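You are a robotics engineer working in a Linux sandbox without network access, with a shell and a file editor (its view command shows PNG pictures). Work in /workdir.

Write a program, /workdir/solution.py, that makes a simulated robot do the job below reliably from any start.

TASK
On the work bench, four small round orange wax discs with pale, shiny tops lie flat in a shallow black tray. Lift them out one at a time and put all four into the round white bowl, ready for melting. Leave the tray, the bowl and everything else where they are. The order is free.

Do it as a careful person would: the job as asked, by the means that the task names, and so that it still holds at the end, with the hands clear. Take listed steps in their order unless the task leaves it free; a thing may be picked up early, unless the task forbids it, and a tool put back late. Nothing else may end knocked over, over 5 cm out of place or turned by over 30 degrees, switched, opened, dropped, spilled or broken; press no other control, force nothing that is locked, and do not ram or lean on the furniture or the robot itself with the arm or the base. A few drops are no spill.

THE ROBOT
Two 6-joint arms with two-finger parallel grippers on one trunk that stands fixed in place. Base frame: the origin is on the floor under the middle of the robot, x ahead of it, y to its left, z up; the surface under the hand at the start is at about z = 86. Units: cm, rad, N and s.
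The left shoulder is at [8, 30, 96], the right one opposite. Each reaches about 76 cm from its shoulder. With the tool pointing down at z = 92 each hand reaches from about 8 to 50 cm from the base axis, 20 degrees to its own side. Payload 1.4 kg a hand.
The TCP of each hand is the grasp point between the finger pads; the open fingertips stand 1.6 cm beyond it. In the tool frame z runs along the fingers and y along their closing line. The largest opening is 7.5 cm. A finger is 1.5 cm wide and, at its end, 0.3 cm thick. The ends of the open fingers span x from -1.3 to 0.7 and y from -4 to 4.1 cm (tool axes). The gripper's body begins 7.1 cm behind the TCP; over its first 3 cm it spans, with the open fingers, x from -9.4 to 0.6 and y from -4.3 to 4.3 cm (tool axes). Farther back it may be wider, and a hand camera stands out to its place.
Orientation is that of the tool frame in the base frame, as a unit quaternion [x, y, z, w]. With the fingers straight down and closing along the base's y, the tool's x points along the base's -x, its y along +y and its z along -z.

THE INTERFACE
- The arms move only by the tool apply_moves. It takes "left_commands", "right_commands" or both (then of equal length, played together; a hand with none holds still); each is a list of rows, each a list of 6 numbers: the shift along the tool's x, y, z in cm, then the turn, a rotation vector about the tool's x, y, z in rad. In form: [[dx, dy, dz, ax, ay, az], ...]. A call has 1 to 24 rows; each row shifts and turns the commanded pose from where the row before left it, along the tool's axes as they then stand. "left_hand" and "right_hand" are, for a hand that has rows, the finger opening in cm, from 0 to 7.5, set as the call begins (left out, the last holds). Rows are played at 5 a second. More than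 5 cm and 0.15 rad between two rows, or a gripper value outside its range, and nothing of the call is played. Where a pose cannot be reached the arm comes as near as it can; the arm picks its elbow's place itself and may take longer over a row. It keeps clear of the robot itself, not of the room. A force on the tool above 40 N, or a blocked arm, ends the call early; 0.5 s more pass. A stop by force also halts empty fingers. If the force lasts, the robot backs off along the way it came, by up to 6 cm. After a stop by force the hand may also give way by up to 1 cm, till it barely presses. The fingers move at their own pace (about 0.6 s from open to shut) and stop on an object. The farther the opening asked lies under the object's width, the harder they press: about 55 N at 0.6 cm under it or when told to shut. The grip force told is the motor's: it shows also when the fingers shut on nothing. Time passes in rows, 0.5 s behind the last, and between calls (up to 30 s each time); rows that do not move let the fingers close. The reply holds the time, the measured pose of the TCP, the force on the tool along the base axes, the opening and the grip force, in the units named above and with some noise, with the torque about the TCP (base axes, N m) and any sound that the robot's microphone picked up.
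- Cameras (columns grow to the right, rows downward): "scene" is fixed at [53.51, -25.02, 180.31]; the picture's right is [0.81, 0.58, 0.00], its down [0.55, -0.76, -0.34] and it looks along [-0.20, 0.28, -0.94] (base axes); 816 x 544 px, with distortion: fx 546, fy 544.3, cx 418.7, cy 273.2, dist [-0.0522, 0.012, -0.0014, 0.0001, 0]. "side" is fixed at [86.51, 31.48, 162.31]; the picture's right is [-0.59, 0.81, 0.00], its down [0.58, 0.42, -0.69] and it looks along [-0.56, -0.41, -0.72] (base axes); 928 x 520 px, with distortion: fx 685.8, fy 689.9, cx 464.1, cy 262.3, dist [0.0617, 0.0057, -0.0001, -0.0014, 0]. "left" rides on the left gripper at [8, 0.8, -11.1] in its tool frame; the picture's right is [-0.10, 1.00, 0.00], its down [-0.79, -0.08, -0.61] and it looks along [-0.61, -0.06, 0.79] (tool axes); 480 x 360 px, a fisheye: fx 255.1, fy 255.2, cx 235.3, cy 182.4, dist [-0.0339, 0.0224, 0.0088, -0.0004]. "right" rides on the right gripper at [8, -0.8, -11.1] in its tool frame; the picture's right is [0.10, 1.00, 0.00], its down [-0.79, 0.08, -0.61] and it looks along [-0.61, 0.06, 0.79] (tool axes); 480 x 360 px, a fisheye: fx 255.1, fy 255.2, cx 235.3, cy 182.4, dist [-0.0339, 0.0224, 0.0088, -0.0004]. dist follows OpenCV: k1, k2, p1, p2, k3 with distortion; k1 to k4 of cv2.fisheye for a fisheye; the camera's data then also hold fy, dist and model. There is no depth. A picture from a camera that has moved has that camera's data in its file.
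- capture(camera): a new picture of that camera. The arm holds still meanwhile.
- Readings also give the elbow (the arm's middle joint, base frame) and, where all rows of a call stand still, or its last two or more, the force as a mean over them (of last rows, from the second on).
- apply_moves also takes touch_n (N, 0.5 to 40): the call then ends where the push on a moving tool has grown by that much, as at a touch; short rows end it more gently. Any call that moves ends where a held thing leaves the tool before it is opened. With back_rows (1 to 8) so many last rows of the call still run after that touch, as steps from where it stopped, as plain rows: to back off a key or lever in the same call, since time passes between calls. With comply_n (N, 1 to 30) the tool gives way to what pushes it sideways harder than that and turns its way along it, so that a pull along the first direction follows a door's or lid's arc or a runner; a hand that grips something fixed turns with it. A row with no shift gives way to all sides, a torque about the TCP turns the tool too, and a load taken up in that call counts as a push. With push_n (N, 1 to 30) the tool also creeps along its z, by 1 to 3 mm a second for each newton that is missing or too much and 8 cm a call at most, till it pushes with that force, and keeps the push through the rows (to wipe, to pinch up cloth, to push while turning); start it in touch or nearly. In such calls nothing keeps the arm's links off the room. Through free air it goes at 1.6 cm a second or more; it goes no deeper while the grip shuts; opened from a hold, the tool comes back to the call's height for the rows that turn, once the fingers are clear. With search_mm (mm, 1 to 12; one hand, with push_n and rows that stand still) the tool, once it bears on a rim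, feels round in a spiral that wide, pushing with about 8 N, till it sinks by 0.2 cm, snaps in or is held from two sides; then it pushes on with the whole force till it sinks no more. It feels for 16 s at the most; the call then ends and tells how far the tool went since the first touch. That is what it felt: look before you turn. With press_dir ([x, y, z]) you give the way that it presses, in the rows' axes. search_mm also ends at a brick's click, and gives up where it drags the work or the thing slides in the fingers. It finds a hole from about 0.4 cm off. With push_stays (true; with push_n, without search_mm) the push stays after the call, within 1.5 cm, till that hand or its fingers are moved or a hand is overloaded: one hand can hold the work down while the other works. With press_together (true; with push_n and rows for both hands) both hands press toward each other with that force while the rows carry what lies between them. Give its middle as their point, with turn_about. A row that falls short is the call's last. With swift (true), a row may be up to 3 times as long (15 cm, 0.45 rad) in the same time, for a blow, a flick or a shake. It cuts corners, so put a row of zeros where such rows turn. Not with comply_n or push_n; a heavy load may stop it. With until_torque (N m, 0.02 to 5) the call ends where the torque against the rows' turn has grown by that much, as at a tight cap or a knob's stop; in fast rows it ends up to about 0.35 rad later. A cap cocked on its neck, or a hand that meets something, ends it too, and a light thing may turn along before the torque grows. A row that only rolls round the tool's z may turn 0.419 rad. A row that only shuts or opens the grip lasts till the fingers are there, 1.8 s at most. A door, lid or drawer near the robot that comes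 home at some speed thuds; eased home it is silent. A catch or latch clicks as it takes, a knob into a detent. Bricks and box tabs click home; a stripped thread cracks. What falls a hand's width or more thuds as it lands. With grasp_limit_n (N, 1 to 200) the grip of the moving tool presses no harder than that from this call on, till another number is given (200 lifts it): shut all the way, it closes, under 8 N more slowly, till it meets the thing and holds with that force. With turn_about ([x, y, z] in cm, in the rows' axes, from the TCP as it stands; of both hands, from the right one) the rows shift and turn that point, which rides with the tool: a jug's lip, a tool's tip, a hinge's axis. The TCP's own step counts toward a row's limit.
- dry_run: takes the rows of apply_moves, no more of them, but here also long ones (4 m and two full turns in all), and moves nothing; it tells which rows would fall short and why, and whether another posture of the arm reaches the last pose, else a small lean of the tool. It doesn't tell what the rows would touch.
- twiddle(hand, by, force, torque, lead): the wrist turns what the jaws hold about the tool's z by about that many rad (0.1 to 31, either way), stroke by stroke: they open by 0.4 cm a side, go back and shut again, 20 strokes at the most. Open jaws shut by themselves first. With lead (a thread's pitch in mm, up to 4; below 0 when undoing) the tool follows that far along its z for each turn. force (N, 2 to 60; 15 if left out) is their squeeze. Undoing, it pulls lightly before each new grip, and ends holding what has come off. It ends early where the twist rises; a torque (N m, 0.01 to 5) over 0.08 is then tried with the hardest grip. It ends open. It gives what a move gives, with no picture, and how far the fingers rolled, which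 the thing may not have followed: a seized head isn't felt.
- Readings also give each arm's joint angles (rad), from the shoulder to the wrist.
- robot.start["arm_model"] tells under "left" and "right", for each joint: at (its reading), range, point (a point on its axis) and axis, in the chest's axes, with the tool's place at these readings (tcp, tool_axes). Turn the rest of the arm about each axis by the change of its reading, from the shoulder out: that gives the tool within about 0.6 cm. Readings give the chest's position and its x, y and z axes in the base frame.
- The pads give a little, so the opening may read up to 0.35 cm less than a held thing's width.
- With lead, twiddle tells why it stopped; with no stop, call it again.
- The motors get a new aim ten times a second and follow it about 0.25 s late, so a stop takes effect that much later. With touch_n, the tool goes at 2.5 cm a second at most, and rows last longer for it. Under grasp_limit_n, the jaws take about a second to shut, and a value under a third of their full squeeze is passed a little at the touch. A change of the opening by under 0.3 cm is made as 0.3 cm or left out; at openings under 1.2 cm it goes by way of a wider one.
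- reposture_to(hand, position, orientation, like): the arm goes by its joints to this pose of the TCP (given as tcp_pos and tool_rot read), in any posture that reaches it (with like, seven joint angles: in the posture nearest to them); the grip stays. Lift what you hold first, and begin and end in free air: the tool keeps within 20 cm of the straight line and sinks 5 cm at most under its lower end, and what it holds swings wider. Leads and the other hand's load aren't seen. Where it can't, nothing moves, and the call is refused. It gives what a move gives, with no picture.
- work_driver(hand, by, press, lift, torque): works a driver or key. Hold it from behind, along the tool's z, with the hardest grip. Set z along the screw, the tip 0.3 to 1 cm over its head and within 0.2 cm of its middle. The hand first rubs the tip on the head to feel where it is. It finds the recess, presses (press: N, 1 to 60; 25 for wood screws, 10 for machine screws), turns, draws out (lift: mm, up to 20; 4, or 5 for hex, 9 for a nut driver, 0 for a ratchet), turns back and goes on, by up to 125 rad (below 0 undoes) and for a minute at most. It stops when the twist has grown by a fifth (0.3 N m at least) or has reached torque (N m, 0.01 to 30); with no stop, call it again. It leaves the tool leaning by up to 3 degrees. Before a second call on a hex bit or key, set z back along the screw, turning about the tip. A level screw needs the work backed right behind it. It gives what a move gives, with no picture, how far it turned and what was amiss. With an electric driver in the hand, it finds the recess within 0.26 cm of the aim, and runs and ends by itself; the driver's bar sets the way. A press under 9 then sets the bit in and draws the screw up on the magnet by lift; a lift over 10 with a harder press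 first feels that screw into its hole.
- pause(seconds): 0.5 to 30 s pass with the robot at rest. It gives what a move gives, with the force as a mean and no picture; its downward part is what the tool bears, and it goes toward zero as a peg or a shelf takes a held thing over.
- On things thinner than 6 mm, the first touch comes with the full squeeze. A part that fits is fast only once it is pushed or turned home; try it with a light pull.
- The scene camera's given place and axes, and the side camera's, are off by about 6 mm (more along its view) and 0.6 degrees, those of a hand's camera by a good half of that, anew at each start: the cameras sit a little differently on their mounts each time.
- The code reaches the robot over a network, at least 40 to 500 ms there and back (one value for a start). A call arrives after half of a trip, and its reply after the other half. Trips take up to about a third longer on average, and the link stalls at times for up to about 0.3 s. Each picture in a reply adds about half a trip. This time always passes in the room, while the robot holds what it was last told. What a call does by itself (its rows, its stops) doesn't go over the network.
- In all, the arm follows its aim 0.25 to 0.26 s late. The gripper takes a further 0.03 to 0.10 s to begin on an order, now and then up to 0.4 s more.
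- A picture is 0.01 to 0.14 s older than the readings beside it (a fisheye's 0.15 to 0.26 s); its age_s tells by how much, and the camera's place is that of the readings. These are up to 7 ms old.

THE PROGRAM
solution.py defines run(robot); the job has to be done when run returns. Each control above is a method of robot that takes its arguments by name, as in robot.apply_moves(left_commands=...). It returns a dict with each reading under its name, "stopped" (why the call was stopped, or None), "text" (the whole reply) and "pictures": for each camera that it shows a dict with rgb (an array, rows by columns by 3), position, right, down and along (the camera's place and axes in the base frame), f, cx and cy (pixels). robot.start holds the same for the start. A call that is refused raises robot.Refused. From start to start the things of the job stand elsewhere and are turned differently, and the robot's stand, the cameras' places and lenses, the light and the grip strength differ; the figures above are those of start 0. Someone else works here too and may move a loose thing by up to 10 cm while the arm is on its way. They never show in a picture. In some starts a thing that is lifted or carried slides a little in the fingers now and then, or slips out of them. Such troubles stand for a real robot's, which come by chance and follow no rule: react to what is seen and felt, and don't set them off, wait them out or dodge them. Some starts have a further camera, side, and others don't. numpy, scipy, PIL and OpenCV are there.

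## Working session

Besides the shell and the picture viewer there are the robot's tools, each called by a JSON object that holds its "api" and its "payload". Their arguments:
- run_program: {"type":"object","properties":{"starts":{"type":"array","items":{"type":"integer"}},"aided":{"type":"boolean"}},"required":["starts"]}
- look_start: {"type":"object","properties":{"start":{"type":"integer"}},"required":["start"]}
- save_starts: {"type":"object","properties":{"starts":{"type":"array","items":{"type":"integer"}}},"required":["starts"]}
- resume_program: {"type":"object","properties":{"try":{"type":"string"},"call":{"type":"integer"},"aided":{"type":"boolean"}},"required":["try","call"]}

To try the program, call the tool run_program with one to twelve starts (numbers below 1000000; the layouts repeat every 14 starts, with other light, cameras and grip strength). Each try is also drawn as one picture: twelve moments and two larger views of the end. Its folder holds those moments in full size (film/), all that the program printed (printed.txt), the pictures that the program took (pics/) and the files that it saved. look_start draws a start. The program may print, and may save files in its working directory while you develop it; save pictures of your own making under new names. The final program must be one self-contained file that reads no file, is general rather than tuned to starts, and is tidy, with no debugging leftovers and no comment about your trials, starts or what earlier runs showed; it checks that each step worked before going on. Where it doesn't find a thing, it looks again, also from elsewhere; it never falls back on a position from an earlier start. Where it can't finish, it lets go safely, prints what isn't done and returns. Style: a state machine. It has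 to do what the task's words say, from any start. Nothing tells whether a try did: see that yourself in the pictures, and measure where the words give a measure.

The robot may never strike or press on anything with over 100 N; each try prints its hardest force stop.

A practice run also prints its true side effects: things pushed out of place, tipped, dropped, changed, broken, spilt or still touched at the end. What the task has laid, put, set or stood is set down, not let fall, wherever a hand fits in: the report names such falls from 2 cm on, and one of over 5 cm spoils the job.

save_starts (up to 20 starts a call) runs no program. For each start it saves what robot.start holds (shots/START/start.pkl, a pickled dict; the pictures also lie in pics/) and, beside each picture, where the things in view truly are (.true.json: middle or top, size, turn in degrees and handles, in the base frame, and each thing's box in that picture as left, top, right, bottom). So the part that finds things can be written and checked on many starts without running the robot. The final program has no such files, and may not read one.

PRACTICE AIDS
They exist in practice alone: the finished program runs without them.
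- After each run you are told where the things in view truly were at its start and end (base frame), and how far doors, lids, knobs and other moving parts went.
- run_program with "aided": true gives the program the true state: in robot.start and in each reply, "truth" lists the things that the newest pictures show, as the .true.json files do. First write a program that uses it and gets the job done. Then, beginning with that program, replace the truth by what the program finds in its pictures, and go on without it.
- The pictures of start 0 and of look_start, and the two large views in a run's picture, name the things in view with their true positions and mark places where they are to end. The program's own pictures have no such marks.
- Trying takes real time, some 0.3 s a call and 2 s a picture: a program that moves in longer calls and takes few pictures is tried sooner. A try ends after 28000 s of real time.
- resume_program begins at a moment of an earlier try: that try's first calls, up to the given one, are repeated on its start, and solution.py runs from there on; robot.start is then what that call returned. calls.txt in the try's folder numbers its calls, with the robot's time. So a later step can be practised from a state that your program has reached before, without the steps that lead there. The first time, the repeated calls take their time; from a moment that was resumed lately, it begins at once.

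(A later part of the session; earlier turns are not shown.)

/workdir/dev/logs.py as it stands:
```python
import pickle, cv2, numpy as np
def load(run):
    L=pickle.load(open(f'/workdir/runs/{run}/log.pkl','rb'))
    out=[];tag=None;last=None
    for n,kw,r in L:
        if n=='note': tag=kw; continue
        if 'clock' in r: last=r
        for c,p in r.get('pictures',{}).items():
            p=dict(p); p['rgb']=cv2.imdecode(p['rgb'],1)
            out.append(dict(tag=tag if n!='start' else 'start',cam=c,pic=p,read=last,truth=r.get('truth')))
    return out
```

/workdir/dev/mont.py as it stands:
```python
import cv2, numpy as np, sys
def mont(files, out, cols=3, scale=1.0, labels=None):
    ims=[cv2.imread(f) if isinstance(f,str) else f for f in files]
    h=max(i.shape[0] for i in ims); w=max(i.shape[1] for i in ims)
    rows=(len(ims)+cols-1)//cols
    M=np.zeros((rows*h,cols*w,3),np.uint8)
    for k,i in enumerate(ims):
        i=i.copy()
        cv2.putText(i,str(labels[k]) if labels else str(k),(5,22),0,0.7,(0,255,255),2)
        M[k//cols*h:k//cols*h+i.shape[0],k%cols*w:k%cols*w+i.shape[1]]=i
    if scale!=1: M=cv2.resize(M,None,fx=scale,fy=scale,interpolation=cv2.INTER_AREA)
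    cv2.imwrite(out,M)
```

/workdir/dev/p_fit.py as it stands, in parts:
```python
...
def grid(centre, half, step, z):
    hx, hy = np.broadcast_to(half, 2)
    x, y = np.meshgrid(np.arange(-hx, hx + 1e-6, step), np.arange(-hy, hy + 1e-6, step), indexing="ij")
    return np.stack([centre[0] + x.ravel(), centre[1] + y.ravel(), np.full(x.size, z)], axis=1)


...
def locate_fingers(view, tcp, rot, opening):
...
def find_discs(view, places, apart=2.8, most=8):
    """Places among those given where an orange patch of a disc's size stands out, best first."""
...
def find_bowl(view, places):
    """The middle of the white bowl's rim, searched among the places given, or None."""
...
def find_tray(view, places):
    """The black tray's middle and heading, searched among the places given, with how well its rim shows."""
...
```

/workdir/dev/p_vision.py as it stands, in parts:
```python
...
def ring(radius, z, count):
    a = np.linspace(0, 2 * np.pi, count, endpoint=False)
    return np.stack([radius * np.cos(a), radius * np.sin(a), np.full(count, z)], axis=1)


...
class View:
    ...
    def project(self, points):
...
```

```bash
cd /workdir; cut -c1-170 runs/004_start12/printed.txt | sed -n 1,75p
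```

```text
left t 1.7 cmd [39.98 30.26 96.58] err [-0.17 -0.04 -0.72] rot [0.  0.9 0. ] F [-4.5, 1.5, -4.4] w 7.5 0.1  
left t 3.6 cmd [30. 40. 99.] err [ 0.    0.   -0.06] rot [ 0.1  0.6 -0.1] F [3.4, 0.4, 1.9] w 7.5 0.1  
right t 5.0 cmd [ 39.71 -29.99  96.43] err [-0.32 -0.04 -0.6 ] rot [-0.   0.9 -0.1] F [-0.9, 0.6, -2.2] w 7.5 0.0  
right t 6.9 cmd [ 30. -40.  99.] err [-0.06 -0.17  0.15] rot [-0.1  0.4 -0.2] F [2.5, -0.8, 3.0] w 7.5 0.1  
STATE [55.5 21.  89.1] [ 58.  -12.2  87. ] [array([ 55. , -17.2,  87.2]), array([55. , -7.2, 87.2]), array([ 61. , -17.2,  87.2]), array([61. , -7.2, 87.2])]
right t 11.2 cmd [54.2  -7.57 95.  ] err [-0.37 -0.49  0.16] rot [-0.5  0.4 -0.9] F [-7.6, -3.4, -2.8] w 6.0 0.1  
right t 13.1 cmd [54.2  -7.57 90.1 ] err [ 0.26 -0.13  0.98] rot [ 0.  -0.5 -0.6] F [-0.2, 0.1, 1.8] w 6.0 0.0  
right t 15.0 cmd [53.94 -7.44 87.72] err [ 0.28 -0.19  0.79] rot [ 0.2 -0.6 -0.6] F [4.4, 2.3, 2.4] w 6.0 0.0  
right t 15.8 cmd [53.94 -7.44 87.42] err [ 0.29 -0.17  0.79] rot [ 0.1 -0.5 -0.6] F [0.5, -0.5, 3.0] w 6.0 0.0  
right t 16.7 cmd [53.94 -7.44 87.12] err [ 0.28 -0.17  0.73] rot [ 0.2 -0.6 -0.6] F [0.2, -0.3, 1.2] w 6.0 0.0  
right t 17.5 cmd [53.94 -7.44 86.82] err [ 0.35 -0.12  1.01] rot [ 0.2 -1.  -0.6] F [0.9, 0.1, 2.7] w 6.0 0.0  
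right t 18.4 cmd [53.94 -7.44 86.52] err [ 0.48 -0.06  1.27] rot [ 0.4 -1.3 -0.6] F [0.2, -0.8, 3.5] w 6.0 0.2  
touch dz [ 0.22  0.07 -0.31]
right t 23.5 cmd [53.94 -7.44 86.52] err [ 0.65 -0.03  1.27] rot [ 0.7 -1.7 -0.4] F [-1.6, -0.6, 3.4] w 3.66 11.5  
right t 25.1 cmd [53.94 -7.44 91.02] err [-0.13 -0.3  -1.22] rot [-0.6  1.  -0.4] F [-0.8, 0.2, -5.6] w 3.66 11.8  
right t 27.2 cmd [54.29  5.28 92.  ] err [ 0.16 -0.2   0.4 ] rot [ 0.4 -0.4 -0.5] F [-11.1, -8.8, -2.4] w 3.66 11.9  
right t 29.1 cmd [54.29  5.28 87.8 ] err [-0.09 -0.32  0.24] rot [-0.1  0.1 -0.3] F [-3.9, -3.5, -0.2] w 3.66 11.9  
right t 29.9 cmd [54.29  5.28 87.5 ] err [ 0.12 -0.18  0.65] rot [ 0.3 -0.4 -0.3] F [-1.0, -2.1, 1.6] w 3.66 12.1  
right t 32.0 cmd [54.29  5.28 87.5 ] err [ 0.12 -0.18  0.6 ] rot [ 0.4 -0.3 -0.2] F [-4.6, -3.4, -1.0] w 5.04 0.1  
right t 34.4 cmd [54.29  5.28 95.  ] err [ 0.15 -0.14 -1.05] rot [-0.6  0.7 -0.2] F [1.4, 1.6, -0.9] w 5.04 0.0  
right t 38.7 cmd [ 30. -40.  99.] err [-0.11  0.22 -0.07] rot [ 0.1 -0.  -0.4] F [-4.1, 2.1, -4.4] w 5.04 0.1  
STATE [55.5 21.  89.1] [ 58.2 -12.1  87. ] [array([ 55.1, -17.1,  87.2]), array([54.7,  6.2, 86.8]), array([ 61.1, -17.1,  87.2]), array([61.2, -7.1, 87.2])]
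left t 43.1 cmd [54.24  6.43 95.  ] err [0.04 0.21 0.44] rot [-0.3 -0.6  0.5] F [-10.7, 4.5, -3.4] w 6.0 0.0  
left t 45.3 cmd [54.24  6.43 89.75] err [-0.05 -0.04  0.55] rot [-0.3 -0.5  0.1] F [-12.0, 7.4, -2.8] w 6.0 0.1  
left t 46.9 cmd [54.29  6.46 87.79] err [-0.17  0.03  0.81] rot [0.  0.1 0.3] F [8.4, -4.1, 7.4] w 6.0 0.1  
left t 47.8 cmd [54.29  6.46 87.49] err [-0.19  0.04  1.1 ] rot [-0.  -0.1  0.2] F [3.0, -2.1, 5.1] w 6.0 0.1  
left t 48.6 cmd [54.29  6.46 87.19] err [-0.21  0.01  1.39] rot [-0.  -0.3  0.1] F [7.6, -3.8, 7.0] w 6.0 0.1  
touch dz [-0.16  0.04  0.83]
left t 54.1 cmd [54.29  6.46 87.19] err [0.19 0.22 1.36] rot [ 0.  -1.3  0.4] F [-3.7, 3.5, 2.1] w 3.39 11.2  
left t 56.9 cmd [54.29  6.46 91.69] err [ 0.03  0.17 -0.2 ] rot [-0.2 -0.2  0.1] F [3.9, -2.2, 1.3] w 0.0 38.9 stopped in row 5 (left hand): the held thing left the tool;
left t 58.1 cmd [54.32  6.63 96.  ] err [ 0.02  0.06 -0.67] rot [0.4 0.6 0.4] F [8.9, -4.1, 3.5] w 0.0 39.0  
left t 61.6 cmd [30. 40. 99.] err [ 0.23 -0.25 -0.08] rot [ 0.5 -0.3  0.4] F [1.9, 0.5, 0.9] w 0.0 39.5  
STATE [55.5 21.  89.1] [ 58.2 -12.1  87. ] [array([ 55.1, -17.1,  87.2]), array([55.7,  7. , 86.8]), array([ 61.1, -17.1,  87.2]), array([61.2, -7.1, 87.2])]
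left t 66.1 cmd [55.2   7.23 95.  ] err [0.04 0.39 0.28] rot [-0.  -0.7  0.6] F [-11.8, 5.3, -4.4] w 6.0 0.1  
left t 68.2 cmd [55.2   7.23 89.75] err [0.2  0.16 0.38] rot [-0.2 -0.5  0.3] F [1.4, -0.4, 1.2] w 6.0 0.1  
left t 69.9 cmd [55.01  7.07 87.96] err [ 0.39 -0.12  0.7 ] rot [-0.4 -0.9  0.2] F [7.1, -3.8, 5.4] w 6.0 0.0  
left t 70.7 cmd [55.01  7.07 87.66] err [ 0.37 -0.13  1.  ] rot [-0.5 -1.1  0.1] F [9.5, -4.9, 5.3] w 6.0 0.0  
left t 71.6 cmd [55.01  7.07 87.36] err [ 0.39 -0.07  1.26] rot [-0.5 -1.2  0.1] F [9.9, -5.4, 6.1] w 6.0 0.1  
touch dz [ 0.2  -0.23  0.87]
left t 76.8 cmd [55.01  7.07 87.36] err [0.51 0.09 1.3 ] rot [ 0.1 -1.8  0.3] F [5.5, -3.2, 5.1] w 3.42 11.5  
left t 79.6 cmd [55.01  7.07 91.86] err [-0.04  0.12 -0.54] rot [ 0.1 -0.2  0.1] F [-9.6, 4.7, -3.2] w 0.0 34.1 stopped in row 5 (left hand): the held thing left the tool
left t 80.8 cmd [54.97  7.19 96.  ] err [ 0.16  0.11 -0.67] rot [ 0.4  0.8 -0. ] F [2.8, -1.5, 1.3] w 0.0 35.4  
left t 84.3 cmd [30. 40. 99.] err [ 0.39  0.31 -0.26] rot [ 0.1 -0.1 -0. ] F [3.1, -0.5, 0.2] w 0.0 35.0  
STATE [55.5 21.1 89.1] [ 58.2 -12.1  87. ] [array([ 55.1, -17.1,  87.2]), array([56.7,  7.4, 86.8]), array([ 61.1, -17.1,  87.2]), array([61.2, -7.1, 87.2])]
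left t 88.7 cmd [56.16  7.64 95.  ] err [0.35 0.07 0.51] rot [-0.4 -1.5  0.6] F [-12.6, 5.6, -3.4] w 6.0 0.1  
left t 90.8 cmd [56.16  7.64 89.75] err [0.28 0.06 0.56] rot [-0.6 -1.1  0.2] F [6.4, -3.3, 1.9] w 6.0 0.1  
left t 92.5 cmd [55.88  7.58 87.78] err [ 1.05 -0.49  1.28] rot [-1.6 -3.1 -0.2] F [4.4, -3.9, 3.1] w 6.0 0.0  
left t 93.3 cmd [55.88  7.58 87.48] err [ 1.02 -0.61  1.31] rot [-1.6 -3.4 -0.5] F [4.7, -3.4, 3.5] w 6.0 0.1  
left t 94.2 cmd [55.88  7.58 87.18] err [ 1.03 -0.63  1.58] rot [-1.6 -3.4 -0.5] F [8.3, -4.4, 4.8] w 6.0 0.1  
left t 95.0 cmd [55.88  7.58 86.88] err [ 1.05 -0.61  1.82] rot [-1.6 -3.4 -0.5] F [8.4, -5.4, 7.2] w 6.0 0.0  
touch dz [ 0.77 -0.67  0.95]
left t 100.2 cmd [55.88  7.58 86.88] err [ 1.06 -0.32  1.73] rot [-1.  -3.7  0.1] F [-4.8, 1.5, 2.3] w 3.66 13.9  
left t 101.8 cmd [55.88  7.58 91.38] err [0.15 0.12 0.22] rot [ 0.  -0.8 -0.2] F [-6.9, 3.6, -1.8] w 3.66 13.0  
left t 103.1 cmd [55.84  9.1  96.  ] err [-0.1  -0.15 -1.28] rot [ 0.6  1.1 -0.2] F [8.5, -2.8, 0.8] w 3.66 13.3  
left t 105.2 cmd [56.91 22.72 96.  ] err [-0.17 -0.14 -0.92] rot [ 0.2  1.  -0.3] F [-2.8, 0.1, -2.4] w 3.66 13.4  
left t 107.3 cmd [56.91 22.72 90.3 ] err [-0.24 -0.1  -0.81] rot [ 0.2  1.2 -0.2] F [5.8, -0.6, 0.0] w 3.66 13.7  
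left t 108.3 cmd [56.91 22.72 90.  ] err [-0.14 -0.14 -0.59] rot [ 0.2  0.9 -0.2] F [10.1, -2.1, 1.4] w 3.66 13.5  
left t 109.2 cmd [56.91 22.72 89.7 ] err [-0.12 -0.12 -0.47] rot [ 0.2  0.9 -0.2] F [5.8, -1.4, 1.0] w 3.66 13.2  
left t 110.0 cmd [56.91 22.72 89.4 ] err [-0.11 -0.1  -0.4 ] rot [ 0.2  0.7 -0.2] F [4.6, -1.1, 1.3] w 3.66 13.6  
left t 112.1 cmd [56.91 22.72 89.4 ] err [-0.12 -0.29 -0.38] rot [-0.4  0.8 -0.4] F [3.3, -1.4, 0.8] w 4.56 0.0  
left t 114.6 cmd [56.91 22.72 97.  ] err [ 0.07 -0.21  0.34] rot [-0.6 -0.8 -0.4] F [-5.4, 0.1, -1.9] w 4.56 0.1  
left t 117.7 cmd [30. 40. 99.] err [ 0.46  0.12 -0.41] rot [ 0.  -0.3 -0.1] F [3.5, 1.2, 1.8] w 4.56 0.0  
STATE [55.5 21.3 89.1] [ 58.2 -12.1  87. ] [array([ 55.1, -17.1,  87.2]), array([56.9, 22.8, 87.2]), array([ 61.1, -17.1,  87.2]), array([61.2, -7.1, 87.2])]
right t 121.4 cmd [ 54.24 -17.33  95.  ] err [-0.44 -0.12  0.02] rot [ 0.   0.2 -1. ] F [-5.7, -3.0, -0.9] w 6.06 0.0  
right t 123.3 cmd [ 54.24 -17.33  90.1 ] err [ 0.06 -0.06  0.87] rot [ 0.2 -0.7 -0.7] F [0.4, 0.0, 2.6] w 6.06 0.1  
right t 125.2 cmd [ 54.17 -17.26  87.82] err [ 0.29 -0.06  0.73] rot [ 0.2 -0.7 -0.7] F [1.6, -0.7, 1.2] w 6.06 0.0  
right t 126.0 cmd [ 54.17 -17.26  87.52] err [ 0.35 -0.03  0.7 ] rot [ 0.2 -0.7 -0.7] F [0.5, 0.2, 1.9] w 6.06 0.1  
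right t 126.8 cmd [ 54.17 -17.26  87.22] err [ 0.29 -0.04  0.61] rot [ 0.2 -0.7 -0.7] F [-1.3, -0.7, 2.1] w 6.06 0.0  
right t 127.7 cmd [ 54.17 -17.26  86.92] err [0.36 0.   0.88] rot [ 0.2 -0.9 -0.7] F [-1.3, -0.2, 2.0] w 6.06 0.7  
right t 128.6 cmd [ 54.17 -17.26  86.62] err [0.49 0.01 1.16] rot [ 0.3 -1.3 -0.7] F [-0.9, 0.0, 3.9] w 6.06 0.1  
touch dz [ 0.42  0.08 -0.32]
right t 133.6 cmd [ 54.17 -17.26  86.62] err [ 0.59 -0.01  1.17] rot [ 0.2 -1.6 -0.7] F [-2.0, -0.2, 2.6] w 3.66 11.7  
right t 135.3 cmd [ 54.17 -17.26  91.12] err [-0.1  -0.15 -0.94] rot [-0.5  1.  -0.5] F [-0.5, -0.4, -2.4] w 3.66 11.8  
right t 138.2 cmd [54.48  5.37 92.  ] err [ 0.23 -0.13  0.38] rot [ 0.1 -0.3 -0.7] F [-11.6, -10.4, -2.9] w 3.66 11.8  
right t 140.1 cmd [54.48  5.37 87.8 ] err [0.27 0.05 0.49] rot [ 0.2 -0.5 -0.4] F [0.3, 0.4, 2.1] w 3.66 11.5  
```

```bash
cd /workdir/dev; cat > t_hand.py <<'E'
exec(open('p_vision.py').read()+open('p_fit.py').read())
from logs import load
from mont import mont
import time
np.set_printoptions(precision=2,suppress=True,linewidth=200)
def pose(r,c): return np.array(r[c+'_tcp_pos']),Rotation.from_quat(r[c+'_tool_rot']).as_matrix()
ims=[];lab=[]
def draw(im,v,pts,col):
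    for u in v.project(pts): cv2.circle(im,tuple(int(round(x)) for x in u),1,col,-1)
for run in ('004_start0','004_start12','004_start15'):
    P=load(run); S={}; last={}
    for p in P:
        for o in p['truth'] or []: last[o['name']]=o
        c=p['cam']
        if c in ('left','right') and p['tag']=='start':
            S[c],q=locate_fingers(View(p['pic']),*pose(p['read'],c),7.5)
        if p['tag'] in('bowlside','bowlabove','bowlafter','relayabove'):
            tcp,R=pose(p['read'],c); v=View(p['pic']); v.origin=v.origin+R@S[c]
            im=np.ascontiguousarray(p['pic']['rgb'][...,::-1]); t=time.time()
            if p['tag']!='relayabove':
                B=np.array(last['washing bowl']['centre'])+[0,0,3]
                f=find_bowl(v,grid(B,12,0.8,92.1))
                D=find_discs(v,grid(f[0],4,.25,f[0][2]-5.7)) if f[0] is not None else []
                print(run,p['tag'],None if f[0] is None else f[0]-B,np.round(f[1],2),f[2:],[(d[0][:2]-f[0][:2],round(d[1],2)) for d in D],round(time.time()-t,2))
                if f[0] is not None: draw(im,v,f[0]+ring(7.5,0,60),(0,0,255))
                for d,_ in D: draw(im,v,d+ring(1.87,0,30),(255,0,0))
            else:
                T=np.array(last['makeup tray']['centre']); f=find_tray(v,grid(T,4,1,87.7))
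                print(run,p['tag'],f[0]-T,np.degrees(f[1])-last['makeup tray']['yaw'],f[2])
            ims.append(im); lab.append(run[4:]+p['tag'])
k=[i for i,l in enumerate(lab) if 'relay' not in l][:9]+[i for i,l in enumerate(lab) if 'relay' in l][::3][:3]
mont([ims[i] for i in k],'m0.png',4,0.8,[lab[i] for i in k])
E
python3 t_hand.py
```

```text
004_start0 relayabove [ 0.5  -0.25  0.7 ] 4.0 0.32972297
004_start0 relayabove [ 0.75 -0.5   0.7 ] 3.0 0.32452613
004_start0 relayabove [1.25 0.   0.7 ] 7.5 0.27278984
004_start0 relayabove [1.75 0.   0.7 ] 5.0 0.2813566
004_start0 relayabove [1.5  0.25 0.7 ] 4.5 0.27412996
004_start0 relayabove [1.75 0.   0.7 ] 6.0 0.26689282
004_start0 relayabove [5.25 4.25 0.7 ] 88.50000000000003 0.2269222
004_start0 bowlside [ 0.47 -1.4  -0.07] 0.35 (array([-0.36, -0.21]),) [] 0.04
004_start0 bowlabove [ 0.29 -0.66  0.4 ] 0.76 (array([-2.39, -3.69]),) [] 0.17
004_start0 bowlafter [ 0.39 -0.77  0.37] 0.8 (array([-2.24, -3.66]),) [(array([2.25, 1.  ]), np.float32(0.46))] 0.23
004_start12 relayabove [-3.75  3.5   0.7 ] -85.5 0.30351096
004_start12 bowlside [ 0.2  -0.58  1.23] 0.53 (array([ 0.33, -4.57]),) [] 0.19
004_start12 bowlabove [ 0.31 -0.08  0.59] 0.92 (array([ 1.41, -4.86]),) [] 0.19
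004_start12 bowlafter [0.49 0.02 0.54] 0.88 (array([ 1.44, -4.53]),) [(array([1.75, 1.5 ]), np.float32(0.6))] 0.18
004_start12 relayabove [-3.5  4.   0.7] -85.5 0.2961834
004_start12 bowlside [ 2.94 -1.1   0.26] 0.49 (array([ 5.74, -3.08]),) [(array([0.25, 2.5 ]), np.float32(0.89))] 0.57
004_start12 bowlabove [ 0.37 -0.19  0.82] 0.88 (array([ 1.54, -4.8 ]),) [(array([2.25, 1.5 ]), np.float32(0.48))] 0.27
004_start12 bowlafter [ 0.46 -0.06  0.77] 0.9 (array([ 1.51, -4.79]),) [] 0.33
004_start12 relayabove [-2.  -3.   0.7] -72.0 0.2015065
004_start12 bowlside [ 2.27 -0.92  0.48] 0.47 (array([ 3.76, -3.55]),) [(array([-2.25,  2.5 ]), np.float32(0.81)), (array([2.  , 1.75]), np.float32(0.68))] 0.56
004_start12 bowlabove [ 0.36 -0.26  0.97] 0.86 (array([ 1.27, -4.97]),) [(array([3.25, 1.25]), np.float32(0.61))] 0.39
004_start12 bowlafter [ 0.46 -0.35  0.89] 0.92 (array([ 1.32, -4.78]),) [] 0.32
004_start12 relayabove [-3.5  3.5  0.7] -85.5 0.26994526
004_start12 relayabove [-2.75  3.5   0.7 ] -81.0 0.23957904
004_start15 relayabove [-1.25  1.    0.7 ] -6.0 0.33473253
004_start15 bowlside [-1.4  -0.14  0.21] 0.49 (array([-2.04,  0.08]),) [] 0.14
004_start15 bowlabove [ 0.13 -0.23  0.  ] 0.87 (array([-1.6 , -0.95]),) [] 0.16
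004_start15 bowlafter [ 0.15 -0.3  -0.02] 0.97 (array([-1.79, -0.67]),) [(array([2., 1.]), np.float32(0.42))] 0.11
004_start15 relayabove [-1.5  1.   0.7] -8.0 0.34188133
004_start15 bowlside [-1.26 -0.22 -0.04] 0.47 (array([-2.64,  0.01]),) [] 0.12
004_start15 bowlabove [0.26 0.07 0.02] 0.89 (array([-1.69, -0.89]),) [(array([1.75, 1.  ]), np.float32(0.46))] 0.17
004_start15 bowlafter [ 0.2  -0.1   0.02] 0.86 (array([-1.62, -0.74]),) [(array([2.25, 0.5 ]), np.float32(0.59))] 0.16
004_start15 relayabove [-1.75  1.25  0.7 ] -8.500000000000014 0.3466138
004_start15 relayabove [-1.25  1.25  0.7 ] -6.500000000000014 0.32222915
004_start15 relayabove [-1.25  1.5   0.7 ] -7.5 0.33336547
004_start15 relayabove [-1.    1.75  0.7 ] -7.5 0.34511575
004_start15 relayabove [-1.5   1.25  0.7 ] -8.000000000000014 0.31124693
004_start15 relayabove [-0.75  2.    0.7 ] -8.000000000000014 0.3406766
004_start15 relayabove [-1.    1.75  0.7 ] -8.000000000000014 0.33107358
004_start15 relayabove [-1.    1.75  0.7 ] -7.000000000000014 0.3495073
```

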